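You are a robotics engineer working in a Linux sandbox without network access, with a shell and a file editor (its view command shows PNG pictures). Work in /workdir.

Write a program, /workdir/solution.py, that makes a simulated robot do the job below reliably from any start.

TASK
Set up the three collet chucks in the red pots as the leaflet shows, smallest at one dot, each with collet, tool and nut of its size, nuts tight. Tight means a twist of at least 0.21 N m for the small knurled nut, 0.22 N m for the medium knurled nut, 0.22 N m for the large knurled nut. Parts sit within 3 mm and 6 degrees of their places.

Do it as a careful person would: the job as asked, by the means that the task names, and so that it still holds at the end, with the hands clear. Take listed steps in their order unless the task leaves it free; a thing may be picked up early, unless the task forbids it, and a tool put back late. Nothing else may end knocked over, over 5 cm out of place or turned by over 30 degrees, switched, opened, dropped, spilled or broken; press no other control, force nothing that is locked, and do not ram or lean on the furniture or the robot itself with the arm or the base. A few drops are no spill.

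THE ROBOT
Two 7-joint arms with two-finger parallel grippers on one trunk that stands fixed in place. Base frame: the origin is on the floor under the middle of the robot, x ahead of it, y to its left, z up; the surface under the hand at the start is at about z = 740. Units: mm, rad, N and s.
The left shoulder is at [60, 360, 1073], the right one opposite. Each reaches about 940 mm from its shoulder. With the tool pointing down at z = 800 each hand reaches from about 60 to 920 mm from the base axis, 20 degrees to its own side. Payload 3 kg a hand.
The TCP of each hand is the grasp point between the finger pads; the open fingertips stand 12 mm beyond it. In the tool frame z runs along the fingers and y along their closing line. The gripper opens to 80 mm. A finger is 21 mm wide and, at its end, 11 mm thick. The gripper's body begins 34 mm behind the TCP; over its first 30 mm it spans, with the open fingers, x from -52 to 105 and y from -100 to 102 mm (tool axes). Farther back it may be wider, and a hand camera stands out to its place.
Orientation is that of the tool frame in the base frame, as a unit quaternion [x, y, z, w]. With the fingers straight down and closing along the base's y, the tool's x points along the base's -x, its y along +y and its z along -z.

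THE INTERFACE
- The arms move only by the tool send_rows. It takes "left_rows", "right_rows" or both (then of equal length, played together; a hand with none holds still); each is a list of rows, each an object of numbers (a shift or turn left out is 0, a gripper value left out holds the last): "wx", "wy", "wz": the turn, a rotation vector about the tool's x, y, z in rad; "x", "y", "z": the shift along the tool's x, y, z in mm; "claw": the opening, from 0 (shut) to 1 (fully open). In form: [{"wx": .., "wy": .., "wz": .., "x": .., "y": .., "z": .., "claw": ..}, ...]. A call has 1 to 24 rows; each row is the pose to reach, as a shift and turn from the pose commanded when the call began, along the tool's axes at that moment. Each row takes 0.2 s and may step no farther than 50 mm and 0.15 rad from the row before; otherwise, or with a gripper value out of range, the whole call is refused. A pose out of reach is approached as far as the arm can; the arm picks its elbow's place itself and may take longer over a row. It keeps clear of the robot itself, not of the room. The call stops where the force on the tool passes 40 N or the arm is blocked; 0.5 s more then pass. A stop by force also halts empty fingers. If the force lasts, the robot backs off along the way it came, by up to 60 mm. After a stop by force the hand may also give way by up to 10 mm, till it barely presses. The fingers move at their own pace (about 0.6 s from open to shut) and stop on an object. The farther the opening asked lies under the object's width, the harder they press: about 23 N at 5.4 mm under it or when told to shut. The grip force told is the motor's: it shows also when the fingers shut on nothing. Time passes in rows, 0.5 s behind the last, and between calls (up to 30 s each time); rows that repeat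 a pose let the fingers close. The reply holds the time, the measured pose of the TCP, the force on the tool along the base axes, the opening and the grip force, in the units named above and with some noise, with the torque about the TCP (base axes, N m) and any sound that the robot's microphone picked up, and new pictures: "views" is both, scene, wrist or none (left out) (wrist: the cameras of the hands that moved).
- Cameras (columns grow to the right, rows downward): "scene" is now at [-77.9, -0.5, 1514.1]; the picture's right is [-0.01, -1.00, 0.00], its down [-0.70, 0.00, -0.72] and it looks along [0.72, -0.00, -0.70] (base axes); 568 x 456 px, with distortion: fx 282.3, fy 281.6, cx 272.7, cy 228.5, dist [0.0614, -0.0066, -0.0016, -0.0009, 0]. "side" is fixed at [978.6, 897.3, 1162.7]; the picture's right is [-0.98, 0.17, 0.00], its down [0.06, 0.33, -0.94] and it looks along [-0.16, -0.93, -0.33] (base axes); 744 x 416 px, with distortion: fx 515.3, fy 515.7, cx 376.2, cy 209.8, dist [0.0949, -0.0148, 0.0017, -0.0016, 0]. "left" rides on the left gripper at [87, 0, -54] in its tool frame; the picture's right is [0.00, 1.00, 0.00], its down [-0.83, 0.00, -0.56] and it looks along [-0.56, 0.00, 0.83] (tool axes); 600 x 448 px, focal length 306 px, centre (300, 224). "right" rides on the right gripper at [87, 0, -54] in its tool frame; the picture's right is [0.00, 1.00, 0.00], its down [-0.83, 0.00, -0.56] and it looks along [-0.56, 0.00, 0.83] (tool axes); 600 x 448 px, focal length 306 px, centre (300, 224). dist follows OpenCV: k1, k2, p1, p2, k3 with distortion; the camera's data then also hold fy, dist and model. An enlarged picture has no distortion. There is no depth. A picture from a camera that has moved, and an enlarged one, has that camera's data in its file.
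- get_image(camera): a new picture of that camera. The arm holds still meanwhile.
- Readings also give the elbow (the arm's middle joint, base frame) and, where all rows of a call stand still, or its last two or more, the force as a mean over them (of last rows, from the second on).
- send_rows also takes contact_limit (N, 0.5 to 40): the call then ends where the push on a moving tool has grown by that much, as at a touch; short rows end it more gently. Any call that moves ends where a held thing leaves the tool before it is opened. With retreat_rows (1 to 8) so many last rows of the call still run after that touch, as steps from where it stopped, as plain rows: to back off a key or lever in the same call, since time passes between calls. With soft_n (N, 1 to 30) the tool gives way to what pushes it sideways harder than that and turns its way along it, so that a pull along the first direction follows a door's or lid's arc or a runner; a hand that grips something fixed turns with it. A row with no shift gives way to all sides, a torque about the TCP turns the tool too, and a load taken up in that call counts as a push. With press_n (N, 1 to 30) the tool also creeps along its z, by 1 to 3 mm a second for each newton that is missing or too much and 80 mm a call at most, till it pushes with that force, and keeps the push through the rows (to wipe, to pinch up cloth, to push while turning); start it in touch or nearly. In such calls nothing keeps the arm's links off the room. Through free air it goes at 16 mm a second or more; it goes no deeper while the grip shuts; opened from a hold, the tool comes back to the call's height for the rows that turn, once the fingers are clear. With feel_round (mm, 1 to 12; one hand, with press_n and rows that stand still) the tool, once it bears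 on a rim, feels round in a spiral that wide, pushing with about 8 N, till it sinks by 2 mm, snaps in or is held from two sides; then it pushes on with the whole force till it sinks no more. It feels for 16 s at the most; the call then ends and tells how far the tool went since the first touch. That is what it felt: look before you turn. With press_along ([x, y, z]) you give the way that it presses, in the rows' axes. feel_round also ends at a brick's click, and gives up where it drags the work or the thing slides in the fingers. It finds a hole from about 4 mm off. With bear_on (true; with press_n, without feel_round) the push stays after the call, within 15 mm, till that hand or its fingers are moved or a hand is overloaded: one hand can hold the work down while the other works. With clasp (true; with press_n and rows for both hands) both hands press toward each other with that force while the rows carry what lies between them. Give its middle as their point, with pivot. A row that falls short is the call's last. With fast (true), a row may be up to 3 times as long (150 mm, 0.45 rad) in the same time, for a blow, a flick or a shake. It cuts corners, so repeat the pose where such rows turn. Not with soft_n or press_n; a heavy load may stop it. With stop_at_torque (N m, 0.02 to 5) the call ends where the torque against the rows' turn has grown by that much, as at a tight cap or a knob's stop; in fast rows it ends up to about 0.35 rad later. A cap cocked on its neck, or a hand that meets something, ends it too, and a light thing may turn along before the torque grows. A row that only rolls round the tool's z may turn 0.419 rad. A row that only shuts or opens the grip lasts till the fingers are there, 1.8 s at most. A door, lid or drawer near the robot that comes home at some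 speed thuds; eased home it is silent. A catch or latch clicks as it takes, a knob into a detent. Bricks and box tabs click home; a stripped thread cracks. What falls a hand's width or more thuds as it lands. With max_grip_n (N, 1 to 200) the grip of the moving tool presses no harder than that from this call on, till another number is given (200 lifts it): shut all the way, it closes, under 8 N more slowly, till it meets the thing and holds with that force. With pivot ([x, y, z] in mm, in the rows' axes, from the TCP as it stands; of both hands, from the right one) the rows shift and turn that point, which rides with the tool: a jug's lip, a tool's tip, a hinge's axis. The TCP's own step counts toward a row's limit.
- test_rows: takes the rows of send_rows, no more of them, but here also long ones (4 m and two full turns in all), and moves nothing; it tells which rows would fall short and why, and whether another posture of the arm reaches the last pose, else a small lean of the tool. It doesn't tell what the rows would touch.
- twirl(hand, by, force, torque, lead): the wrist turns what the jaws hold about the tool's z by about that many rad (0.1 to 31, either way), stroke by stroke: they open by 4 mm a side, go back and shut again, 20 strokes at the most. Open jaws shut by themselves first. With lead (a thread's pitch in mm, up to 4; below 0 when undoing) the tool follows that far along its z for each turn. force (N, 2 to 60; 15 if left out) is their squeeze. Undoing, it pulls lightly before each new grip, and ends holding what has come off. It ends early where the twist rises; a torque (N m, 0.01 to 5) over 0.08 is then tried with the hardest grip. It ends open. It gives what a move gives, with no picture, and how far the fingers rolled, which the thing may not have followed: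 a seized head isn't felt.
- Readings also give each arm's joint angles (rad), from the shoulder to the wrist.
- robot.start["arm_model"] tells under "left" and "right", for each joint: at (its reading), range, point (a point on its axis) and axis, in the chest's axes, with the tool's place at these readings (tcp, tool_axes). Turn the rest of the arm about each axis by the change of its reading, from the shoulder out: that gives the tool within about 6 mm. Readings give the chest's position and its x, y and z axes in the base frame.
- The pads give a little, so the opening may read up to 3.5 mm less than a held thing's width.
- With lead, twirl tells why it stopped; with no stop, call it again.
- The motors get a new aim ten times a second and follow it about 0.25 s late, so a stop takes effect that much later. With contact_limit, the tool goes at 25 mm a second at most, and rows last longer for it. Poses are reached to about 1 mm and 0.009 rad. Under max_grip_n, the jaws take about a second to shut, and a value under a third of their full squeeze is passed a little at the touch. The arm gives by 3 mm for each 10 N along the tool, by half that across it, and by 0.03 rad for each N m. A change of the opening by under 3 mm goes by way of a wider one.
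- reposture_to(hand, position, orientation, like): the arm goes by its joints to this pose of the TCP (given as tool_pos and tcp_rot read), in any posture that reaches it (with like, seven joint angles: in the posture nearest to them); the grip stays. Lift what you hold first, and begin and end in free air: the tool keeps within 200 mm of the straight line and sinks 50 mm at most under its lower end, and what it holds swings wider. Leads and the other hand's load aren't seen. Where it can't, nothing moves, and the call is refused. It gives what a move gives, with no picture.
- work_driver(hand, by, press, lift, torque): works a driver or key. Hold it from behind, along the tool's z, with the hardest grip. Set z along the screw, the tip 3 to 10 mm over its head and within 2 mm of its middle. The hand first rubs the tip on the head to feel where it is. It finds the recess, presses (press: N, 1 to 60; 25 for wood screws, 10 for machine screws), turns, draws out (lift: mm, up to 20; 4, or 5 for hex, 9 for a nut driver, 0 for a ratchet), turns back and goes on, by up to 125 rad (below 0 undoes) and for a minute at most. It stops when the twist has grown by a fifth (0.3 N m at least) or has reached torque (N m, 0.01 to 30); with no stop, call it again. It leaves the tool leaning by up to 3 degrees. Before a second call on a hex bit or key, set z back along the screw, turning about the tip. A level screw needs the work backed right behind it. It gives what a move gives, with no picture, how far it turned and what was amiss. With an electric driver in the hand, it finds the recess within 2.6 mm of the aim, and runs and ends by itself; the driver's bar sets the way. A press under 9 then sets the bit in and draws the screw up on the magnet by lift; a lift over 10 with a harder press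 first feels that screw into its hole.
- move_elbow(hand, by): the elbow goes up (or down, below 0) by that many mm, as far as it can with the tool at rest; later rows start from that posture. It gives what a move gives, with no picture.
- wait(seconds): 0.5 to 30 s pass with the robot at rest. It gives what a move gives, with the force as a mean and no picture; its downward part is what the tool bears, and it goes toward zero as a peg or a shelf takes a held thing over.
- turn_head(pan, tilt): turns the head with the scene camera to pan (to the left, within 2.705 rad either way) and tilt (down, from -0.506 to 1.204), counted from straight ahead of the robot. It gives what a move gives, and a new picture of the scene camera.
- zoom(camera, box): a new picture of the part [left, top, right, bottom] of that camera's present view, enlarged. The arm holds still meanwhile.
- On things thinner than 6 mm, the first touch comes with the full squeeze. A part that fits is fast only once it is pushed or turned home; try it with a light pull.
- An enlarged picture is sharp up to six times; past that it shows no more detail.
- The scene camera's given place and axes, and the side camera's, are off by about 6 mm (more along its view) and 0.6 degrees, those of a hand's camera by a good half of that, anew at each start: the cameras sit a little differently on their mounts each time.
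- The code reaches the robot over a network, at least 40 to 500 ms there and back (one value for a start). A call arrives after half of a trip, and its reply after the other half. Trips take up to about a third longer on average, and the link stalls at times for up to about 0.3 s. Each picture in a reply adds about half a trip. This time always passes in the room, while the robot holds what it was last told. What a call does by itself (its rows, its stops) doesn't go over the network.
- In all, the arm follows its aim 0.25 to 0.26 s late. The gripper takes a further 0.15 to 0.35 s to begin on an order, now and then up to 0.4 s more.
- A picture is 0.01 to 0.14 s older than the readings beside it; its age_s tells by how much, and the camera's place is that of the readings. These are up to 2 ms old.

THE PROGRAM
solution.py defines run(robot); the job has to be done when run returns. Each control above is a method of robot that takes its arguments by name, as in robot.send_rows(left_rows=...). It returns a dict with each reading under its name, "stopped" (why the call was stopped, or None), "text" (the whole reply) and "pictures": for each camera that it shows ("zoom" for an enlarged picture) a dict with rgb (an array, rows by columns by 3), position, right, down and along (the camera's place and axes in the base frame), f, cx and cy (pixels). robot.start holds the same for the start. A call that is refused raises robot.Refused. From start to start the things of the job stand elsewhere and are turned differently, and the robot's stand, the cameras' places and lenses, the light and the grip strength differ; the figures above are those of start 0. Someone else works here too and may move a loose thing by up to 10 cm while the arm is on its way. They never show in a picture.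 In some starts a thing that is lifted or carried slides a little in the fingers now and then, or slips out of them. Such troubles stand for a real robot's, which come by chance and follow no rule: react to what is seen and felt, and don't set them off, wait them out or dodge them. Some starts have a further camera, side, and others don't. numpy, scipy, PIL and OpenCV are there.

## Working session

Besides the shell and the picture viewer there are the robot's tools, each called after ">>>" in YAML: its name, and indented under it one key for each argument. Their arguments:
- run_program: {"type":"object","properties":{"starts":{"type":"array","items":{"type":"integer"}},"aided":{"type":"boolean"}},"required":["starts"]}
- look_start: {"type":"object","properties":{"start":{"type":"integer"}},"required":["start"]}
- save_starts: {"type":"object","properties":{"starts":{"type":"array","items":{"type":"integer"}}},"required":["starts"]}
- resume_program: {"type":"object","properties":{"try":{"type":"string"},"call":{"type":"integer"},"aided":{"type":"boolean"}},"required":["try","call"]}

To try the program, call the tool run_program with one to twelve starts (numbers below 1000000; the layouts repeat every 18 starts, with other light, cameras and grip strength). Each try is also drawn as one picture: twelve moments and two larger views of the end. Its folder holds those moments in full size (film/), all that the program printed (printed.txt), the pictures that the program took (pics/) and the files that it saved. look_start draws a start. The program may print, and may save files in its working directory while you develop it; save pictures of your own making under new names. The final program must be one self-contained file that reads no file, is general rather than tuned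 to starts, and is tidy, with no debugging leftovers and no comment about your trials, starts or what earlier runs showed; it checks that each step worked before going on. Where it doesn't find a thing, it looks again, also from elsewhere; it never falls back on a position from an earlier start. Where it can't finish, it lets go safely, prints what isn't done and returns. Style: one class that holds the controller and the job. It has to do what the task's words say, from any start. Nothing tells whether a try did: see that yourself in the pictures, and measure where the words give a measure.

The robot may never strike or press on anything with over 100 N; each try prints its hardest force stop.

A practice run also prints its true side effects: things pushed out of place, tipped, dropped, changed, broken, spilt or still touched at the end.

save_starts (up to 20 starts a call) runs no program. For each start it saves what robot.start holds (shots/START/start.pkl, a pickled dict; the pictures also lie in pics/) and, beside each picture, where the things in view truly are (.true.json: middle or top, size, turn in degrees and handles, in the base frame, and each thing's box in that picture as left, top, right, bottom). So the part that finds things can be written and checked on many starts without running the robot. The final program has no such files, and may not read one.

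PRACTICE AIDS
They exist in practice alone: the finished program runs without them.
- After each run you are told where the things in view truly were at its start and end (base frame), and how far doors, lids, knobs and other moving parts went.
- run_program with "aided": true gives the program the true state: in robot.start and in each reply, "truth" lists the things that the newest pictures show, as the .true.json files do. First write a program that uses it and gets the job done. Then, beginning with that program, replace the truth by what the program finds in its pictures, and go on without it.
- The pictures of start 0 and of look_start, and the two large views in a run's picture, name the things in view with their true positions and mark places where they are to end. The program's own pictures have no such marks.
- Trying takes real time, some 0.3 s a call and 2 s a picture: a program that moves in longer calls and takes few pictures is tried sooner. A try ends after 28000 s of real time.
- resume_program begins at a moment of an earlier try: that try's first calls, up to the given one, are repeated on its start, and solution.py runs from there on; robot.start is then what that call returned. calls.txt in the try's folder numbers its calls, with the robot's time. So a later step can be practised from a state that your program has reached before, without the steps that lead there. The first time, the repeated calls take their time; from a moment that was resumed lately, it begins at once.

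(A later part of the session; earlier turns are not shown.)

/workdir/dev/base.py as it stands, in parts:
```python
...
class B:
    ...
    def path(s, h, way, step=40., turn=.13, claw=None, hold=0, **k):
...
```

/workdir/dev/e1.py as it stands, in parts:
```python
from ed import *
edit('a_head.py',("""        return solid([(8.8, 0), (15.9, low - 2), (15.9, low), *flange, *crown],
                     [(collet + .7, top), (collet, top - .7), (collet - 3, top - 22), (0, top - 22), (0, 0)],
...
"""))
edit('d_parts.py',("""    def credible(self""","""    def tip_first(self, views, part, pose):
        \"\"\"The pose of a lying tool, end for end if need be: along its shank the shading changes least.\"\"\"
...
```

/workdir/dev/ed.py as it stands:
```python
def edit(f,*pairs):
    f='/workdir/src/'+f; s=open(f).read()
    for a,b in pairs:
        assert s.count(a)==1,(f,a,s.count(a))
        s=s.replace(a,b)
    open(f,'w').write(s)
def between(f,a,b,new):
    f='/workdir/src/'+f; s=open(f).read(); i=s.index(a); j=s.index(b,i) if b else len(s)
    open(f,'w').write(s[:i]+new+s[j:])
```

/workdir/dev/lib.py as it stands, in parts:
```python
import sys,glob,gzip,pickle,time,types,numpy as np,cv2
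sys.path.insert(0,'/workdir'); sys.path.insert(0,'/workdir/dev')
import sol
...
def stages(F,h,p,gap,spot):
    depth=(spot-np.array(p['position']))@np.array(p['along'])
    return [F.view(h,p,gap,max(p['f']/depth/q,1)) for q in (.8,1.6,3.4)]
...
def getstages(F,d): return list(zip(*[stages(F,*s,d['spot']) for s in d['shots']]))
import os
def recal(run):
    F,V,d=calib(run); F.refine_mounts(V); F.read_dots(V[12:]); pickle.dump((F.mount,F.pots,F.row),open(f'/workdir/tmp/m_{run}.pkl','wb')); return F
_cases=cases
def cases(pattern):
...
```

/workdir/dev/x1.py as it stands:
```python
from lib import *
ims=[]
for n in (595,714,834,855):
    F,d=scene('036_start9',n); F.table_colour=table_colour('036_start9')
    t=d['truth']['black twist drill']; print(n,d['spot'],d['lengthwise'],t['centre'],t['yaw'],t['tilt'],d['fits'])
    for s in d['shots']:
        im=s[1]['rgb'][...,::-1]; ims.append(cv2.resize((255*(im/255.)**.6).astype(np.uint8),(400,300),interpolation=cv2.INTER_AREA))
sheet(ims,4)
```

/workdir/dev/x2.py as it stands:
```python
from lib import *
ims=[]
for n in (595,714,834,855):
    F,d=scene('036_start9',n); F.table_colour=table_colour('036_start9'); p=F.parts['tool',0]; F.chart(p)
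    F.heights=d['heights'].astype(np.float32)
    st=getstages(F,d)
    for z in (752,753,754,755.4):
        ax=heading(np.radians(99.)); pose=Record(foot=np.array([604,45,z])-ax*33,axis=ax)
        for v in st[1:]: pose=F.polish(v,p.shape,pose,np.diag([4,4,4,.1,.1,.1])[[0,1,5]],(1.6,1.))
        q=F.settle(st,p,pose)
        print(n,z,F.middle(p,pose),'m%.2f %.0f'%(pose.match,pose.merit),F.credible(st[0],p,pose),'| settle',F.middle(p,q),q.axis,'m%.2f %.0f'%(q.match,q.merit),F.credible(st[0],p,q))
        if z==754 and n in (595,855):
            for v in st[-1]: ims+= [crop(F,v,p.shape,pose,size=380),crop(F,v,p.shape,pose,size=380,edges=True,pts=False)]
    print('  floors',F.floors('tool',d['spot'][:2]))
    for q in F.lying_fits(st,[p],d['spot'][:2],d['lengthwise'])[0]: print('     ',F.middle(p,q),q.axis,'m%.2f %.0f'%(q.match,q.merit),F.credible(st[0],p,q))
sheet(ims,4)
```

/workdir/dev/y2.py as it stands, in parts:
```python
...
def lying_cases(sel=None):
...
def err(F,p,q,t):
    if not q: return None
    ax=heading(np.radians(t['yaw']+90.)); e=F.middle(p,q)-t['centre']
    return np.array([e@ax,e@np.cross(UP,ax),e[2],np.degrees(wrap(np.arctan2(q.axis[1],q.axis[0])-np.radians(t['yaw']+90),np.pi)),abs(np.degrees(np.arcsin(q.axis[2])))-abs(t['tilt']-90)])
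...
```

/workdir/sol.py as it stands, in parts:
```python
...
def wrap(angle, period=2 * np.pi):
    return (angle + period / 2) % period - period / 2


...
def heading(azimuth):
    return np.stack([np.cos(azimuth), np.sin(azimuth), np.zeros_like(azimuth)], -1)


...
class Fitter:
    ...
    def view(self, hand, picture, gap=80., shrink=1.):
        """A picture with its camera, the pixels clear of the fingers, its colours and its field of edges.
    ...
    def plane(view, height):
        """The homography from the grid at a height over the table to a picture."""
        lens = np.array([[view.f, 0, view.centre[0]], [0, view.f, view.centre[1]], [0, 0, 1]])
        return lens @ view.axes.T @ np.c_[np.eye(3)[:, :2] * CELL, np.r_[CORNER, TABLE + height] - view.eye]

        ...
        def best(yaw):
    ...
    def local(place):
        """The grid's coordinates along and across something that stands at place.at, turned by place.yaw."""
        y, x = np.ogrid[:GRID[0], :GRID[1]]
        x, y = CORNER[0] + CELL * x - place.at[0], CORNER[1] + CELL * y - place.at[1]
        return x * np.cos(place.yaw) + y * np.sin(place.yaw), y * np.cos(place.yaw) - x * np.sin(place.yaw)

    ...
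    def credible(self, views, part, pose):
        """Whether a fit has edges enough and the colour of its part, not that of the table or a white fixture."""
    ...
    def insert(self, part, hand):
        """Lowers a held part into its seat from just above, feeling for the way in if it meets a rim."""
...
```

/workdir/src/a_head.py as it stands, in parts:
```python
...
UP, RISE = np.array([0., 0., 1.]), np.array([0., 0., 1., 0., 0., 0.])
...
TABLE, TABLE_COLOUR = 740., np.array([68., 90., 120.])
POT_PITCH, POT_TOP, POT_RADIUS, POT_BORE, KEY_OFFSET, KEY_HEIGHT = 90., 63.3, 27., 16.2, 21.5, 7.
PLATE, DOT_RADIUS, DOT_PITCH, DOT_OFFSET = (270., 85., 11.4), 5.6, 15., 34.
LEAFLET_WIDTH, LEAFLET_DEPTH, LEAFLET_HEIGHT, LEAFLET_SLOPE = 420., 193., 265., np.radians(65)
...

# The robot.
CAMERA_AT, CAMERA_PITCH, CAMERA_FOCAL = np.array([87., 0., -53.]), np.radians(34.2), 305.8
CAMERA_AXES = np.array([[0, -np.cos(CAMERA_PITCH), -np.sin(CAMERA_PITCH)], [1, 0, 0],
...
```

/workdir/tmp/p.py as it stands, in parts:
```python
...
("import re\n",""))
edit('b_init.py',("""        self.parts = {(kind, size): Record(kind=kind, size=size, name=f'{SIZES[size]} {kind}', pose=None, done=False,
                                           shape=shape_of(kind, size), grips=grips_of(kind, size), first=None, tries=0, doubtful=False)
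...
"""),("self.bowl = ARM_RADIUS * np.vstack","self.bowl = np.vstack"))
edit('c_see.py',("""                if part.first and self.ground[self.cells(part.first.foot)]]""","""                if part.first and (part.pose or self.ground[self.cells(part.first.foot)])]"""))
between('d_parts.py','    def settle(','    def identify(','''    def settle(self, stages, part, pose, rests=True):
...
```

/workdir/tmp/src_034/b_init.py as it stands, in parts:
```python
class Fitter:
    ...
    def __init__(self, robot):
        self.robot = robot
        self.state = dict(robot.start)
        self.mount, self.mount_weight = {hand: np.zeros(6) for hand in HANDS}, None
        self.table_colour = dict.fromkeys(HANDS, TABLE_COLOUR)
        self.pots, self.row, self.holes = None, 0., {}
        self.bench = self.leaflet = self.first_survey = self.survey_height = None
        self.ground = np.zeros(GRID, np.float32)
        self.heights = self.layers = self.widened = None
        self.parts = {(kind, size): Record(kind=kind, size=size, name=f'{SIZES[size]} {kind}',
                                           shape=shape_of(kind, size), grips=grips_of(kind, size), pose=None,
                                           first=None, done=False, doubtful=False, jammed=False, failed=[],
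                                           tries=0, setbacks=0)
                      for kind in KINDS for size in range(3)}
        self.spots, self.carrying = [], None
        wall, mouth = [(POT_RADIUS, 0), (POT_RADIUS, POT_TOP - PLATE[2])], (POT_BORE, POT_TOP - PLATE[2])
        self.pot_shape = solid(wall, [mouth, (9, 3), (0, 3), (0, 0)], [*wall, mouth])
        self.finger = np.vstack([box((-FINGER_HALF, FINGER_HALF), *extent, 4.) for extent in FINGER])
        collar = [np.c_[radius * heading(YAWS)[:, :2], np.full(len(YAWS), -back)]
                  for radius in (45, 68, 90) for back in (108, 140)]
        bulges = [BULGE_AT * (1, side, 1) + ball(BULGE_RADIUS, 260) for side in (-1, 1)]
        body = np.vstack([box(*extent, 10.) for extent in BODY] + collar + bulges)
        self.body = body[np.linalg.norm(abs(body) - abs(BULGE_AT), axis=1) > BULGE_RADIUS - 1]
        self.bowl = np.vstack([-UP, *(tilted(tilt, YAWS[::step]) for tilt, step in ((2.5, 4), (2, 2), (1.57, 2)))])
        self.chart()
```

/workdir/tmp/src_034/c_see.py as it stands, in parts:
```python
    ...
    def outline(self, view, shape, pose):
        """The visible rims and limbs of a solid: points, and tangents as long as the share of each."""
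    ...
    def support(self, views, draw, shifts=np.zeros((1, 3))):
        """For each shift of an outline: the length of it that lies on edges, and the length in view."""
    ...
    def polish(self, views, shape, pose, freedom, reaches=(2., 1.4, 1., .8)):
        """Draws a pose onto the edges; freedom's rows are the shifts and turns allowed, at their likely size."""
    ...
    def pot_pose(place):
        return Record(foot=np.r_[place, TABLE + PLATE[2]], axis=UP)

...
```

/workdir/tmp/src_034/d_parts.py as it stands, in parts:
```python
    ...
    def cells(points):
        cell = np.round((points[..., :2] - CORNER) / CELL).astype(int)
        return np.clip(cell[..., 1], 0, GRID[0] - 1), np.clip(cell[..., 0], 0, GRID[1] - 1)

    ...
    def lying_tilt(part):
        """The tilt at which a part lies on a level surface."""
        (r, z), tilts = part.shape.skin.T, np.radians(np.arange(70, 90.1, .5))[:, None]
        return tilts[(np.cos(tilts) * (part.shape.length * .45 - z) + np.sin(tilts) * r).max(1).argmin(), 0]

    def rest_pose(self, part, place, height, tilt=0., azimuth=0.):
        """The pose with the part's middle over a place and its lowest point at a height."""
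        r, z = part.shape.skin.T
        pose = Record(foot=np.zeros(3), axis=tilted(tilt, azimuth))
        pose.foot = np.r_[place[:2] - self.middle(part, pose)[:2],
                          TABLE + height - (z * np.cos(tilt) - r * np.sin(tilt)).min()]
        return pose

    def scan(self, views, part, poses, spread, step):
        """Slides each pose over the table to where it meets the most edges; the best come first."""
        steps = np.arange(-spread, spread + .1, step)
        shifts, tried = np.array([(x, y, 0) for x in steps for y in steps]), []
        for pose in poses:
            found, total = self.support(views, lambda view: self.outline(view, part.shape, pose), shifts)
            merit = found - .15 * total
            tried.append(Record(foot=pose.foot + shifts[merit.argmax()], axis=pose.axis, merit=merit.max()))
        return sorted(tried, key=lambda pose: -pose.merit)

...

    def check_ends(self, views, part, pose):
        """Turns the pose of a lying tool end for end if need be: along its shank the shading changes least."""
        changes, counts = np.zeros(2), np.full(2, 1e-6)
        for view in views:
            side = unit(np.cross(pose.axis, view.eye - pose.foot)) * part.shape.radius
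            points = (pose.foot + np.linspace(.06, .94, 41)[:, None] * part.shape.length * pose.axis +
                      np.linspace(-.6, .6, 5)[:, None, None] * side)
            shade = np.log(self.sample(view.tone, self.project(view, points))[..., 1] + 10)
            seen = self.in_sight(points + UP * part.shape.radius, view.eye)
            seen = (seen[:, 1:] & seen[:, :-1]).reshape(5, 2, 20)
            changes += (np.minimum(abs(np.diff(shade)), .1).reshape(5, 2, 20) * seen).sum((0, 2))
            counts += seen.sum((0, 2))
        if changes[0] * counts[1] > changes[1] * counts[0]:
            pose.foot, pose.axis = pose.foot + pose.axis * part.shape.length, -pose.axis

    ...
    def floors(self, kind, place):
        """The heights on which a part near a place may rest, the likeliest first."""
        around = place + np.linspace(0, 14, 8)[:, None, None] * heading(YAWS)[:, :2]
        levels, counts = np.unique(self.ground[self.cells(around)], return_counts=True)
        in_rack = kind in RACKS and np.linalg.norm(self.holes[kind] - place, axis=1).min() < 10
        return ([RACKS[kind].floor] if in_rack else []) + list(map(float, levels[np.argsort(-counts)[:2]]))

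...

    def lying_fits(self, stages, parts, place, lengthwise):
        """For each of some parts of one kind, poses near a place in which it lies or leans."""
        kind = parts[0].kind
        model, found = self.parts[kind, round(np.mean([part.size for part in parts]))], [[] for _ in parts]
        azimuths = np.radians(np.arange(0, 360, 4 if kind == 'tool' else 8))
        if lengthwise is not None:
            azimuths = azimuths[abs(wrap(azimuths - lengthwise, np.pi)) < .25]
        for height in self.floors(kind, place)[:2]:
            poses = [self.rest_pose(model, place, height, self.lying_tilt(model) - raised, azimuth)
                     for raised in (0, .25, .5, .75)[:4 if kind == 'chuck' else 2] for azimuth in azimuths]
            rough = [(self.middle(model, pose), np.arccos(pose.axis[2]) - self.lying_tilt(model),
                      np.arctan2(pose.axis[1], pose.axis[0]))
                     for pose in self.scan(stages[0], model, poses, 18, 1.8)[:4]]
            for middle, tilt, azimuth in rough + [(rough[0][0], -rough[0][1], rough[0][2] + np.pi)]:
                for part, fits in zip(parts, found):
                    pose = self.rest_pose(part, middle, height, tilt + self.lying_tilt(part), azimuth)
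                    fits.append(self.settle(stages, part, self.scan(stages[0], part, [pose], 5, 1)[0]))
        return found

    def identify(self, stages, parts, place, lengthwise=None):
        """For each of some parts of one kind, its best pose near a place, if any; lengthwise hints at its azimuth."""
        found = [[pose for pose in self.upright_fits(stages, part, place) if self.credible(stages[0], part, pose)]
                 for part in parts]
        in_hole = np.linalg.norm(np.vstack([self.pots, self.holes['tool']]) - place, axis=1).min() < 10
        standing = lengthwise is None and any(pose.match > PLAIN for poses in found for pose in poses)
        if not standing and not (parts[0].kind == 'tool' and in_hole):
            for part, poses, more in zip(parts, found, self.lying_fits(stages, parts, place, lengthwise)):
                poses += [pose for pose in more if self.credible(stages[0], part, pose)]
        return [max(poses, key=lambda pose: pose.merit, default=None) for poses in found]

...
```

```bash
cd /workdir && cp -r src tmp/src_036 2>/dev/null; cat > tmp/e.py <<'E'
import sys; sys.path.insert(0,'/workdir/dev')
from ed import *
edit('a_head.py',
 ("POT_PITCH, POT_TOP, POT_RADIUS, POT_BORE, KEY_OFFSET, KEY_HEIGHT = 90., 63.3, 27., 16.2, 21.5, 7.",
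  "POT_PITCH, POT_FOOT, POT_TOP, POT_RADIUS, POT_BORE, KEY_OFFSET, KEY_HEIGHT = 90., 11.4, 63.3, 27., 16.2, 21.5, 7."),
 ("(270., 85., 11.4)","(270., 85., 10.)"))
edit('b_init.py',("(POT_RADIUS, POT_TOP - PLATE[2])], (POT_BORE, POT_TOP - PLATE[2])","(POT_RADIUS, POT_TOP - POT_FOOT)], (POT_BORE, POT_TOP - POT_FOOT)"))
edit('c_see.py',("TABLE + PLATE[2]], axis=UP)","TABLE + POT_FOOT], axis=UP)"))
between('d_parts.py','    def scan(self','    def check_ends','''    def overrun(self, views, part, pose, shifts):
        """For each shift of a lying tool, the share of its outline that would lie on edges beyond either end.

        The straight edge of a fixture fits a lying tool too, but unlike the tool it goes on.
        """
        if part.kind != 'tool' or abs(pose.axis[2]) > .99:
            return np.zeros(len(shifts))
        beyond = np.vstack([shifts + pose.axis * part.shape.length * side for side in (-BEY, BEY)])
        found, total = self.support(views, lambda view: self.outline(view, part.shape, pose), beyond)
        return (found / np.maximum(total, .5 * total.max())).reshape(2, -1).max(0)

    def scan(self, views, part, poses, spread, step):
        """Slides each pose over the table to where it meets the most edges; the best come first."""
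        steps = np.arange(-spread, spread + .1, step)
        shifts, tried = np.array([(x, y, 0) for x in steps for y in steps]), []
        for pose in poses:
            found, total = self.support(views, lambda view: self.outline(view, part.shape, pose), shifts)
            merit = found - (.15 + OV * self.overrun(views, part, pose, shifts)) * total
            tried.append(Record(foot=pose.foot + shifts[merit.argmax()], axis=pose.axis, merit=merit.max()))
        return sorted(tried, key=lambda pose: -pose.merit)

    def discount(self, views, part, pose):
        """Marks down the fit of a lying tool that runs along a longer edge or has nothing under one half."""
        line = pose.foot + np.linspace(-4, part.shape.length + 4, 40)[:, None] * pose.axis
        gaps = line[:, 2] - part.shape.radius - TABLE - self.heights[self.cells(line)]
        share = np.clip(2.5 * (1 - self.overrun(views, part, pose, np.zeros((1, 3)))[0] / max(pose.match, .01)), 0, 1)
        share *= 1 if gaps.reshape(2, -1).min(1).max() < 1.5 else AIR
        pose.match, pose.merit = pose.match * share, pose.merit - abs(pose.merit) * (1 - share)

    def settle(self, stages, part, pose, rests=True):
        """Polishes a pose from coarse views to fine; one that rests leaves its rest only if that fits better."""
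        loose, upright, free = np.diag([4, 4, 4, .1, .1, .1]), abs(pose.axis[2]) > .99, pose
        for views in stages:
            pose = self.polish(views, part.shape, pose, loose[[0, 1, 5]], (1.6, 1.))
            free = self.polish(views, part.shape, free, loose, (1.6, 1.))
        if part.kind == 'tool':
            if upright:
                return pose
            for fit in (pose, free):
                self.discount(stages[-1], part, fit)
        moved = np.linalg.norm(free.axis - pose.axis) > .025 or abs(free.foot[2] - pose.foot[2]) > 1.2
        return free if free.match > pose.match + rests * (.04 if upright else .02) and (moved or not rests) else pose

''')
edit('a_head.py',("# The robot.\n","import os\nBEY,OV,AIR=[float(v) for v in os.environ.get('P','.8 .6 .7').split()]\n# The robot.\n"))
E
cat dev/ed.py; python3 tmp/e.py && ./build.sh && cat > dev/y2.sh <<'E'
export OMP_NUM_THREADS=1 OPENBLAS_NUM_THREADS=1
cd /workdir; (timeout 550 python3 dev/y2.py ${1:-.} 0 > tmp/o0 2>&1 & timeout 550 python3 dev/y2.py ${1:-.} 1 > tmp/o1 2>&1; wait); cat tmp/o0 tmp/o1
E
sh dev/y2.sh
```

```text
def edit(f,*pairs):
    f='/workdir/src/'+f; s=open(f).read()
    for a,b in pairs:
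        assert s.count(a)==1,(f,a,s.count(a))
        s=s.replace(a,b)
    open(f,'w').write(s)
def between(f,a,b,new):
    f='/workdir/src/'+f; s=open(f).read(); i=s.index(a); j=s.index(b,i) if b else len(s)
    open(f,'w').write(s[:i]+new+s[j:])
026_start10:1122 1 [555.0, -193.0, 750.0] 82 [-0.44  0.14  0.26 -2.22  0.41] 0.59 
029_start38:1204 1 [510.0, -38.0, 745.0] 90 [ 0.02 -0.63 -0.48 -1.81  3.11] 0.52 BAD
029_start38:1372 2 [845.0, -177.0, 746.0] 90 [ 0.6   0.36  3.05 -0.13  0.63] 0.31 BAD
029_start41:1092 0 [651.0, 99.0, 754.0] 90 [ 0.45 -0.15 -0.1   0.5   0.  ] 0.44 
029_start43:1491 1 [613.0, -37.0, 755.0] 90 [ 0.86 -0.1   1.3  -0.24  0.75] 0.55 
029_start43:1675 1 [613.0, -37.0, 755.0] 90 [ 0.37  0.08 -0.1  -0.46  0.  ] 0.48 
029_start43:1697 1 [613.0, -37.0, 755.0] 90 [ 0.61 -0.13  2.07 -1.15  4.97] 0.42 BAD
029_start43:1719 1 [613.0, -37.0, 755.0] 90 [ 0.81 -0.03 -0.1  -0.34  0.  ] 0.58 
029_start50:997 0 [531.0, -9.0, 754.0] 90 [0.61 0.92 0.55 0.02 0.58] 0.51 
036_start9:595 0 [604.0, 45.0, 754.0] 90 None None BAD
036_start9:834 0 [604.0, 45.0, 754.0] 90 None None BAD
5 bad of 42 81.28587245941162
026_start10:1411 1 [555.0, -193.0, 750.0] 82 [-0.07 -0.04 -0.35 -2.24  0.49] 0.57 
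026_start7:1039 2 [677.0, -119.0, 752.0] 103 [ 0.07 -0.73  0.79  1.21 -1.11] 0.55 
027_start9:1325 1 [666.0, -28.0, 745.0] 90 [ 8.15 -0.55  1.54  0.05  0.  ] 0.34 BAD
029_start43:1387 0 [841.0, 14.0, 744.0] 90 [2.84 3.07 6.6  0.86 0.  ] 0.31 BAD
029_start43:1503 1 [613.0, -37.0, 755.0] 90 [ 0.38  0.03 -0.1  -0.46  0.  ] 0.49 
029_start43:1686 1 [613.0, -37.0, 755.0] 90 [ 0.23 -0.04 -0.1  -0.34  0.  ] 0.55 
029_start43:1708 1 [613.0, -37.0, 755.0] 90 [ 0.01  0.02  0.99 -0.28  0.28] 0.64 
029_start43:1730 1 [613.0, -37.0, 755.0] 90 [-0.09 -0.05 -0.1  -0.37  0.  ] 0.51 
029_start50:1014 0 [531.0, -9.0, 754.0] 90 [2.41 0.51 0.3  0.25 2.11] 0.53 
029_start50:1317 0 [531.0, -9.0, 754.0] 90 [ 0.66  0.81  1.23 -0.02  0.9 ] 0.49 
036_start9:714 0 [604.0, 45.0, 754.0] 90 None None BAD
036_start9:855 0 [604.0, 45.0, 754.0] 90 [-0.07 -3.22 -0.69 -8.73  2.09] 0.33 BAD
4 bad of 42 92.85832977294922
```

```bash
cd /workdir && export OMP_NUM_THREADS=1 OPENBLAS_NUM_THREADS=1; timeout 300 python3 dev/x1.py; cp tmp/a.png tmp/b.png;  sed -i 's/for z in (752,753,754,755.4)/F.ground[F.ground==np.float32(11.4)]=10; F.heights[abs(F.heights-11.4)<.02]=10\n    for z in (754,)/' dev/x2.py; timeout 300 python3 dev/x2.py
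```

```text
595 [595.15  60.73 784.4 ] 1.987555798837287 [604.0, 45.0, 754.0] 9.0 90 [None, None, None]
714 [597.33  54.39 784.4 ] 1.8003704597237955 [604.0, 45.0, 754.0] 9.0 90 [None, None, None]
834 [596.42  58.91 784.4 ] 1.859233711356251 [604.0, 45.0, 754.0] 9.0 90 [namespace(foot=array([608.8 ,  12.89, 753.36]), axis=array([-0.07,  0.99,  0.13]), match=np.float64(0.3847358748549596), merit=np.float64(26.582393461433487)), None, None]
855 [606.43  45.52 757.7 ] None [604.0, 45.0, 754.0] 9.0 90 [namespace(foot=array([608.51,  10.57, 752.61]), axis=array([-0.06,  0.99,  0.11]), match=np.float64(0.40361405082493773), merit=np.float64(29.549094436758573))]
595 754 [604.24  45.29 754.  ] m0.30 15 True | settle [604.35  45.3  754.  ] [-0.17  0.99  0.  ] m0.30 15 True
  floors [10.0]
      [608.12  43.82 760.28] [ 0.27 -0.94  0.2 ] m0.24 14 False
      [609.41  44.19 753.9 ] [ 0.32 -0.95  0.  ] m0.19 -2 False
      [609.25  43.94 761.94] [ 0.19 -0.95  0.25] m0.11 -7 False
      [613.28  37.14 753.9 ] [-0.25  0.97  0.  ] m0.11 -8 False
      [607.6   45.61 759.94] [-0.27  0.94 -0.19] m0.23 13 False
714 754 [604.38  44.9  754.  ] m0.34 21 True | settle [604.41  44.9  754.  ] [-0.17  0.99  0.  ] m0.34 20 True
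  floors [10.0]
      [614.55  48.02 753.9 ] [-0. -1.  0.] m0.18 11 False
      [614.56  51.48 753.9 ] [0. 1. 0.] m0.18 11 False
      [608.06  43.23 759.93] [ 0.27 -0.94  0.19] m0.25 15 False
      [609.49  44.43 761.94] [ 0.16 -0.96  0.25] m0.12 -5 False
      [614.95  50.59 754.82] [-0.01  1.   -0.02] m0.25 16 False
834 754 [604.49  45.13 754.  ] m0.33 20 True | settle [604.55  45.15 754.  ] [-0.16  0.99  0.  ] m0.33 19 True
  floors [10.0]
      [608.34  43.61 760.26] [ 0.26 -0.95  0.19] m0.23 13 False
      [614.73  69.17 753.9 ] [-0.01 -1.    0.  ] m0.23 14 False
      [614.76  72.39 753.9 ] [0.01 1.   0.  ] m0.18 11 False
      [605.48  60.17 759.83] [-0.05  0.99  0.16] m0.24 15 False
      [608.17  45.49 760.48] [-0.25  0.96 -0.16] m0.25 16 False
855 754 [604.32  45.   754.  ] m0.36 24 True | settle [604.32  45.   754.  ] [-0.16  0.99  0.  ] m0.36 24 True
  floors [10.0, 0.0]
      [608.11  43.5  759.99] [ 0.27 -0.94  0.2 ] m0.15 1 False
      [611.3   42.96 761.94] [0.06 0.97 0.25] m0.19 7 False
      [606.94  43.9  753.93] [-0.01 -1.    0.05] m0.32 18 True
      [607.19  45.44 753.31] [-0.    1.   -0.04] m0.33 19 True
      [610.65  34.1  761.35] [-0.28  0.93 -0.25] m0.11 -7 False
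      [601.43  45.24 751.94] [ 0.29 -0.93  0.25] m0.19 -1 False
      [615.29  32.54 751.94] [0.18 0.95 0.25] m0.22 10 False
      [607.57  44.48 751.26] [-0.09  0.94  0.32] m0.35 16 True
      [607.31  43.86 753.11] [-0.01 -0.99  0.1 ] m0.31 16 True
      [601.    44.13 751.35] [-0.29  0.92 -0.25] m0.22 2 False
```

View /workdir/tmp/b.png

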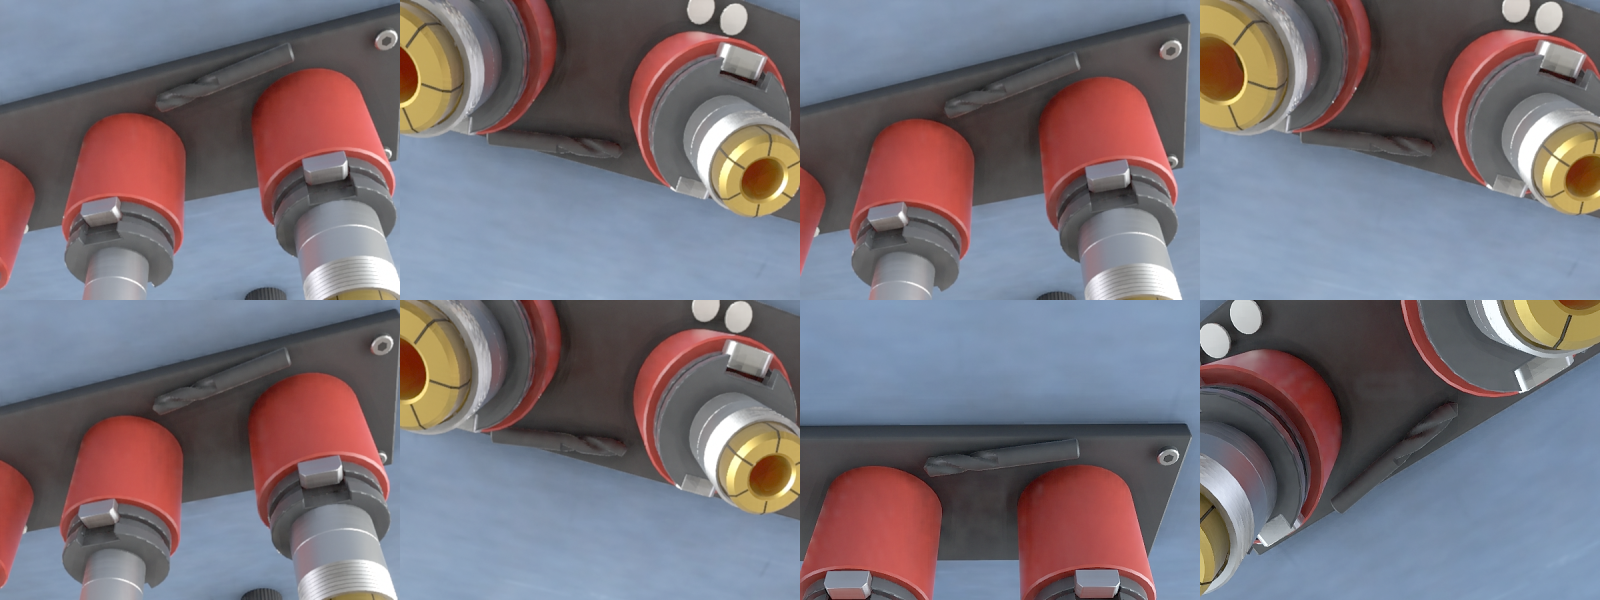

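```bash
cd /workdir && cat > tmp/e.py <<'E'
import sys; sys.path.insert(0,'/workdir/dev')
from ed import *
between('d_parts.py','    def lying_fits','    def identify','''    def lying_fits(self, stages, parts, place, lengthwise):
        """For each of some parts of one kind, poses near a place in which it lies or leans."""
        kind = parts[0].kind
        model, found = self.parts[kind, round(np.mean([part.size for part in parts]))], [[] for _ in parts]
        azimuths = np.radians(np.arange(0, 360, 3 if kind == 'tool' else 8))
        if lengthwise is not None:
            azimuths = azimuths[abs(wrap(azimuths - lengthwise, np.pi)) < .35]
        # A thin tool's faint edges are lost beside stronger ones in the coarsest views.
        stages, step = (stages[1:], 1.2) if kind == 'tool' else (stages, 1.8)
        for height in self.floors(kind, place)[:2]:
            flat, *leaning = ([self.rest_pose(model, place, height, self.lying_tilt(model) - raised, azimuth)
                               for azimuth in azimuths] for raised in (0, .25, .5, .75)[:4 if kind == 'chuck' else 2])
            rough = [(self.middle(model, pose), np.arccos(pose.axis[2]) - self.lying_tilt(model),
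                      np.arctan2(pose.axis[1], pose.axis[0]))
                     for poses in (flat, sum(leaning, [])) for pose in self.scan(stages[0], model, poses, 18, step)[:3]]
            for middle, tilt, azimuth in rough + [(best[0], -best[1], best[2] + np.pi) for best in rough[::3]]:
                for part, fits in zip(parts, found):
                    pose = self.rest_pose(part, middle, height, tilt + self.lying_tilt(part), azimuth)
                    fits.append(self.settle(stages, part, self.scan(stages[0], part, [pose], 5, 1)[0]))
        return found

''')
edit('d_parts.py',("merit = found - (.15 + OV * self.overrun(views, part, pose, shifts)) * total","merit = found - (.15 + (OV and OV * self.overrun(views, part, pose, shifts))) * total"))
E
python3 tmp/e.py; ./build.sh; P=".6 0 .7" sh dev/y2.sh | grep "BAD\|bad\|start9:"
```

```text
026_start10:1122 1 [555.0, -193.0, 750.0] 82 [-0.28  0.69  1.32 -3.52  2.61] 0.49 BAD
029_start50:1329 2 [562.0, -194.0, 746.0] 90 [ 0.32 -3.59  0.63  0.42  2.21] 0.59 BAD
036_start9:595 0 [604.0, 45.0, 754.0] 90 [ 0.52 -0.09  0.16  1.76  2.79] 0.31 
036_start9:834 0 [604.0, 45.0, 754.0] 90 [-1.15 -3.32 -0.1  -7.56  0.  ] 0.29 BAD
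3 bad of 42 73.70118284225464
026_start10:1411 1 [555.0, -193.0, 750.0] 82 [-0.28 -0.06  1.72 -2.19  4.46] 0.45 BAD
027_start14:1291 0 [426.0, -35.0, 744.0] 90 [ 0.27 -0.01  0.72  0.26  5.73] 0.68 BAD
027_start9:1325 1 [666.0, -28.0, 745.0] 90 [ 8.14 -0.55  1.55  0.06  0.03] 0.34 BAD
036_start9:714 0 [604.0, 45.0, 754.0] 90 None None BAD
036_start9:855 0 [604.0, 45.0, 754.0] 90 [-1.64 -3.18 -1.01 -8.05  0.76] 0.35 BAD
5 bad of 42 81.44827032089233
```

```bash
cd /workdir && cat > dev/y4.py <<'E'
from y2 import *
for name,F,d,p,t in lying_cases(sys.argv[1]):
    F.ground[F.ground==np.float32(11.4)]=PLATE[2]; F.heights[abs(F.heights-11.4)<.02]=10
    st=getstages(F,d); print(name,d['spot'])
    ax=heading(np.radians(t['yaw']+90.))
    for k in range(3):
        o=[]
        for sgn in (1,-1):
            q=Record(foot=np.array(t['centre'])-sgn*ax*p.shape.length/2,axis=sgn*ax)
            q=F.scan(st[k],p,[q],1,.5)[0]; f,tot=F.support(st[k],lambda v:F.outline(v,p.shape,q)); o+=[f'{q.merit:.0f} {f[0]/tot[0]:.2f} ov {F.overrun(st[k],p,q,np.zeros((1,3)))[0]:.2f}']
        print('  true stage',k,o)
    sc=F.scan
    def scan(views,part,poses,spread,step):
        r=sc(views,part,poses,spread,step)
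        if spread>10: print('   scan',[(err(F,p,q,t).round().tolist(),round(q.merit)) for q in r[:3]])
        return r
    F.scan=scan
    for q in F.lying_fits(st,[p],d['spot'][:2],d.get('lengthwise'))[0]: print('     ',err(F,p,q,t),'m%.2f %.0f'%(q.match,q.merit),F.credible(st[0],p,q))
E
export OMP_NUM_THREADS=1 OPENBLAS_NUM_THREADS=1; P=".6 0 .7" timeout 300 python3 dev/y4.py '036_start9/d0(714|855)|027_start9/d1325'
```

```text
027_start9:1325 [665.37 -27.51 773.  ]
  true stage 0 ['87 0.39 ov 0.17', '134 0.52 ov 0.13']
  true stage 1 ['56 0.31 ov 0.13', '119 0.48 ov 0.10']
  true stage 2 ['40 0.26 ov 0.10', '96 0.42 ov 0.06']
   scan [([-0.0, -1.0, -0.0, -2.0, 0.0], 98), ([-0.0, -1.0, -0.0, 1.0, 0.0], 97), ([8.0, -1.0, -0.0, 1.0, 0.0], 68)]
   scan [([-0.0, 1.0, 8.0, -2.0, 14.0], 77), ([10.0, -0.0, 8.0, 1.0, 14.0], 56), ([10.0, -0.0, 8.0, 4.0, 14.0], 54)]
      [-0.58 -0.47 -0.1  -0.6   0.  ] m0.39 34 True
      [-0.63 -0.55 -0.1  -0.3   0.  ] m0.38 33 True
      [ 8.14 -0.55  1.55  0.06  0.03] m0.34 35 True
      [ 1.57  0.58  8.41 -2.29 14.32] m0.25 19 False
      [ 8.9   0.38  7.16  1.66 10.15] m0.23 16 False
      [ 9.47  0.58  8.41  2.39 14.32] m0.21 12 False
      [-0.46 -0.54 -0.1  -1.15  0.  ] m0.23 5 False
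      [ 0.18  0.21  6.23 -2.57 14.32] m0.21 12 False
036_start9:714 [597.33  54.39 784.4 ]
  true stage 0 ['21 0.22 ov 0.16', '18 0.21 ov 0.18']
  true stage 1 ['40 0.29 ov 0.16', '36 0.28 ov 0.18']
  true stage 2 ['51 0.33 ov 0.12', '36 0.28 ov 0.13']
   scan [([5.0, -12.0, -0.0, -9.0, 0.0], 66), ([11.0, -13.0, -0.0, -9.0, 0.0], 65), ([2.0, -12.0, -0.0, -6.0, 0.0], 63)]
   scan [([19.0, -3.0, 8.0, -6.0, 14.0], 51), ([14.0, -3.0, 8.0, -3.0, 14.0], 39), ([27.0, -5.0, 8.0, -12.0, 14.0], 36)]
      [  5.03 -11.48  -0.1   -9.2    0.  ] m0.21 13 False
      [ 14.67 -13.03  -0.1   -9.11   0.  ] m0.18 12 False
      [ -3.31 -10.68  -0.1   -7.59   0.  ] m0.18 7 False
      [20.11 -4.07  6.91 -5.98 11.27] m0.23 14 False
      [15.28 -3.15  7.94 -4.64 14.32] m0.17 7 False
      [ 27.96  -5.06   7.94 -13.2   14.32] m0.10 3 False
      [  4.56 -11.41  -0.1   -9.17   0.  ] m0.18 11 False
      [18.6  -3.93  6.57 -5.93 11.19] m0.20 11 False
036_start9:855 [606.43  45.52 757.7 ]
  true stage 0 ['33 0.26 ov 0.23', '27 0.24 ov 0.22']
  true stage 1 ['53 0.33 ov 0.25', '43 0.29 ov 0.25']
  true stage 2 ['55 0.34 ov 0.17', '54 0.34 ov 0.17']
   scan [([-2.0, -3.0, -0.0, -6.0, 0.0], 53), ([-0.0, -4.0, -0.0, -6.0, 0.0], 53), ([-0.0, -13.0, -0.0, -9.0, 0.0], 53)]
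   scan [([-2.0, -19.0, 8.0, 3.0, 14.0], 42), ([1.0, -20.0, 8.0, -21.0, 14.0], 41), ([2.0, -6.0, 8.0, -12.0, 14.0], 40)]
   scan [([-5.0, -2.0, -10.0, 3.0, 0.0], 12), ([-3.0, -2.0, -10.0, 3.0, 0.0], 11), ([-4.0, -1.0, -10.0, 6.0, 0.0], 11)]
   scan [([-1.0, -3.0, -2.0, -3.0, 14.0], 49), ([9.0, -5.0, -2.0, -12.0, 14.0], 49), ([-0.0, -4.0, -2.0, -6.0, 14.0], 44)]
      [-1.64 -3.18 -1.01 -8.05  0.76] m0.35 22 True
      [-0.04 -3.47 -0.1  -7.24  0.  ] m0.29 14 True
      [ -0.17 -11.79  -1.56  -7.78   1.65] m0.11 8 False
      [ -0.27 -18.97   7.94   2.02  14.32] m0.13 4 False
      [  1.97 -19.32   7.94 -20.01  14.32] m0.08 3 False
      [ -0.63  -6.96   7.94 -12.18  14.32] m0.21 12 False
      [-0.04 -3.49 -0.1  -7.18  0.  ] m0.29 14 True
      [  0.98 -18.72   7.35   2.03  14.32] m0.09 3 False
      [ -5.18  -3.15 -11.94  -1.62   9.69] m0.41 10 True
      [ -2.96  -2.8  -10.1    0.3    0.  ] m0.40 5 True
      [ -5.19  -3.1  -12.    -1.52   9.85] m0.40 9 True
      [-0.91 -3.38 -2.06 -4.32 14.32] m0.34 17 True
      [  7.17  -4.59  -2.06 -12.38  14.32] m0.17 7 False
      [-0.23 -3.44 -2.06 -4.81 14.32] m0.34 16 True
      [ -2.98  -2.93 -10.1   -0.13   0.  ] m0.39 5 True
      [-2.27 -3.35 -2.65 -4.58 14.32] m0.33 16 True
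```

```bash
cd /workdir && cat > tmp/e.py <<'E'
import sys; sys.path.insert(0,'/workdir/dev')
from ed import *
between('d_parts.py','    def lying_fits','    def identify','''    def without_plate(self, view):
        """A view with the rim of the pots' plate blanked out, lest it outshine a dark part that lies next to it."""
        u, v = self.local(Record(at=self.pots.mean(0), yaw=self.row))
        beyond = np.float32(np.maximum(abs(u) - PLATE[0] / 2, abs(v) - PLATE[1] / 2))
        top, foot = (cv2.warpPerspective(beyond, self.plane(view, z), view.clear.shape[::-1]) for z in (PLATE[2], 0))
        return Record(**dict(vars(view), edges=view.edges * ((top < -RIM) | (np.minimum(top, foot) > RIM))[..., None]))

    def lying_fits(self, stages, parts, place, lengthwise):
        """For each of some parts of one kind, poses near a place in which it lies or leans."""
        kind = parts[0].kind
        model, found = self.parts[kind, round(np.mean([part.size for part in parts]))], [[] for _ in parts]
        azimuths = np.radians(np.arange(0, 360, 4 if kind == 'tool' else 8))
        if lengthwise is not None:
            azimuths = azimuths[abs(wrap(azimuths - lengthwise, np.pi)) < .35]
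        if kind == 'tool':
            stages = [list(map(self.without_plate, views)) for views in stages]
        for height in self.floors(kind, place)[:2]:
            poses = [self.rest_pose(model, place, height, self.lying_tilt(model) - raised, azimuth)
                     for raised in (0, .25, .5, .75)[:4 if kind == 'chuck' else 2] for azimuth in azimuths]
            rough = [(self.middle(model, pose), np.arccos(pose.axis[2]) - self.lying_tilt(model),
                      np.arctan2(pose.axis[1], pose.axis[0]))
                     for pose in self.scan(stages[int(ST)], model, poses, 18, 1.8 - .6 * ST)[:4]]
            for middle, tilt, azimuth in rough + [(rough[0][0], -rough[0][1], rough[0][2] + np.pi)]:
                for part, fits in zip(parts, found):
                    pose = self.rest_pose(part, middle, height, tilt + self.lying_tilt(part), azimuth)
                    fits.append(self.settle(stages, part, self.scan(stages[int(ST)], part, [pose], 5, 1)[0]))
        return found

''')
edit('a_head.py',("BEY,OV,AIR=","BEY,OV,AIR,RIM,ST="),("'.8 .6 .7'","'.6 0 .7 2 0'"))
E
python3 tmp/e.py; ./build.sh; sed -i 's/        F.ground\[F.ground==np.float32(11.4)\]=PLATE\[2\]/        F.ground[F.ground==np.float32(11.4)]=PLATE[2]; F.heights[abs(F.heights-11.4)<.02]=10/' dev/y2.py; for p in ".6 0 .7 2 0" ".6 0 .7 2 1"; do echo $p; P=$p sh dev/y2.sh | grep "BAD\|bad\|start9:"; done
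```

```text
.6 0 .7 2 0
029_start38:1204 1 [510.0, -38.0, 745.0] 90 [ 0.02 -0.63 -0.48 -1.81  3.11] 0.52 BAD
029_start38:1372 2 [845.0, -177.0, 746.0] 90 [ 0.59  0.36  3.05 -0.14  0.66] 0.31 BAD
036_start9:595 0 [604.0, 45.0, 754.0] 90 None None BAD
036_start9:834 0 [604.0, 45.0, 754.0] 90 None None BAD
4 bad of 42 59.05964803695679
027_start9:1325 1 [666.0, -28.0, 745.0] 90 [ 8.15 -0.55  1.54  0.05  0.  ] 0.34 BAD
029_start41:1450 2 [627.0, -176.0, 746.0] 90 [ 0.45 -0.61 -0.69  0.31  7.27] 0.41 BAD
036_start9:714 0 [604.0, 45.0, 754.0] 90 None None BAD
036_start9:855 0 [604.0, 45.0, 754.0] 90 [-0.18  3.46 -4.03 -2.86  3.06] 0.33 BAD
4 bad of 42 62.049144983291626
.6 0 .7 2 1
029_start38:1372 2 [845.0, -177.0, 746.0] 90 [ 0.6   0.36  3.05 -0.13  0.64] 0.31 BAD
036_start9:595 0 [604.0, 45.0, 754.0] 90 None None BAD
036_start9:834 0 [604.0, 45.0, 754.0] 90 [-0.07 -0.96  1.27  0.    0.36] 0.35 
2 bad of 42 67.26506567001343
026_start7:1039 2 [677.0, -119.0, 752.0] 103 [-4.89 -0.86  2.62  1.2   1.32] 0.52 BAD
027_start14:1291 0 [426.0, -35.0, 744.0] 90 [ 0.44 -0.02  0.61  0.23  5.22] 0.69 BAD
027_start9:1325 1 [666.0, -28.0, 745.0] 90 [ 8.15 -0.55  1.54  0.05  0.  ] 0.34 BAD
036_start9:714 0 [604.0, 45.0, 754.0] 90 [-0.18 -0.11 -0.1  -0.07  0.  ] 0.3 
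036_start9:855 0 [604.0, 45.0, 754.0] 90 [ -0.7    1.94  -2.28 -10.85  12.  ] 0.35 BAD
4 bad of 42 73.01759052276611
```

```bash
cd /workdir && sed -i 's/st=getstages(F,d); print(name,d\[.spot.\])/st=[list(map(F.without_plate,v)) for v in getstages(F,d)]; print(name,d["spot"]); IM.extend(crop(F,v,p.shape,Record(foot=np.array(t["centre"])-heading(np.radians(t["yaw"]+90.))*33,axis=heading(np.radians(t["yaw"]+90.))),size=300,edges=True,pts=False) for vs in st for v in vs)/; s/^from y2 import \*/from y2 import *; IM=[]/' dev/y4.py; echo 'sheet(IM,6)' >> dev/y4.py; export OMP_NUM_THREADS=1 OPENBLAS_NUM_THREADS=1; P=".6 0 .7 2 1" timeout 300 python3 dev/y4.py '036_start9/d0(595|855)|027_start9/d1325'
```

```text
027_start9:1325 [665.37 -27.51 773.  ]
  true stage 0 ['87 0.39 ov 0.18', '134 0.52 ov 0.14']
  true stage 1 ['56 0.31 ov 0.14', '119 0.48 ov 0.10']
  true stage 2 ['40 0.26 ov 0.10', '96 0.42 ov 0.06']
   scan [([-0.0, -1.0, -0.0, 1.0, 0.0], 97), ([-0.0, -1.0, -0.0, -3.0, 0.0], 81), ([-0.0, 1.0, 8.0, -3.0, 14.0], 73)]
      [-0.7  -0.54 -0.1  -0.38  0.  ] m0.39 34 True
      [-0.67 -0.54 -0.1  -0.37  0.  ] m0.39 34 True
      [-0.74  0.59  8.41 -2.29 14.32] m0.26 21 False
      [ 8.15 -0.55  1.54  0.05  0.  ] m0.34 35 True
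      [ 8.15 -0.55  1.54  0.05  0.  ] m0.34 35 True
036_start9:595 [595.15  60.73 784.4 ]
  true stage 0 ['8 0.18 ov 0.12', '7 0.18 ov 0.12']
  true stage 1 ['28 0.26 ov 0.10', '26 0.25 ov 0.10']
  true stage 2 ['29 0.26 ov 0.07', '24 0.25 ov 0.09']
   scan [([-2.0, 1.0, -0.0, 1.0, 0.0], 24), ([-3.0, -3.0, -0.0, -3.0, 0.0], 24), ([-0.0, -3.0, -0.0, -3.0, 0.0], 23)]
      [-1.14  1.04 -1.53  4.54  7.24] m0.27 8 False
      [-2.14 -2.8  -0.1  -1.99  0.  ] m0.25 5 False
      [ 0.26 -2.8  -0.1  -1.9   0.  ] m0.26 7 False
      [ 0.26  0.14 -0.1  -0.14  0.  ] m0.27 9 False
      [ 0.26  0.14 -0.1  -0.13  0.  ] m0.27 9 False
036_start9:855 [606.43  45.52 757.7 ]
  true stage 0 ['27 0.25 ov 0.18', '21 0.23 ov 0.17']
  true stage 1 ['45 0.32 ov 0.19', '34 0.27 ov 0.19']
  true stage 2 ['46 0.32 ov 0.13', '40 0.31 ov 0.12']
   scan [([-1.0, 0.0, -0.0, 1.0, 0.0], 40), ([-2.0, 0.0, -0.0, 1.0, 0.0], 36), ([1.0, -6.0, 8.0, -11.0, 14.0], 35)]
   scan [([-0.0, 2.0, -2.0, -11.0, 14.0], 33), ([-3.0, 2.0, -2.0, 13.0, 14.0], 32), ([0.0, -2.0, -2.0, 1.0, 14.0], 31)]
      [-0.24 -0.11 -0.1   0.27  0.  ] m0.33 17 True
      [-1.69 -0.08 -0.1   0.25  0.  ] m0.32 16 True
      [ 1.85 -6.25  7.07 -9.42 10.98] m0.17 9 False
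      [-1.68 -7.    7.94 12.8  14.32] m0.22 10 False
      [-1.68 -0.07 -0.1   0.26  0.  ] m0.31 15 True
      [ -0.7    1.94  -2.28 -10.85  12.  ] m0.35 17 True
      [-2.42  1.72 -2.06 13.14 14.32] m0.32 12 True
      [ 0.14 -2.16 -2.06 -1.33 14.32] m0.28 8 False
      [-0.95 -2.95 -3.74  1.06 15.26] m0.26 5 False
      [-1.92  2.06 -2.44 -9.93 10.85] m0.32 15 True
```

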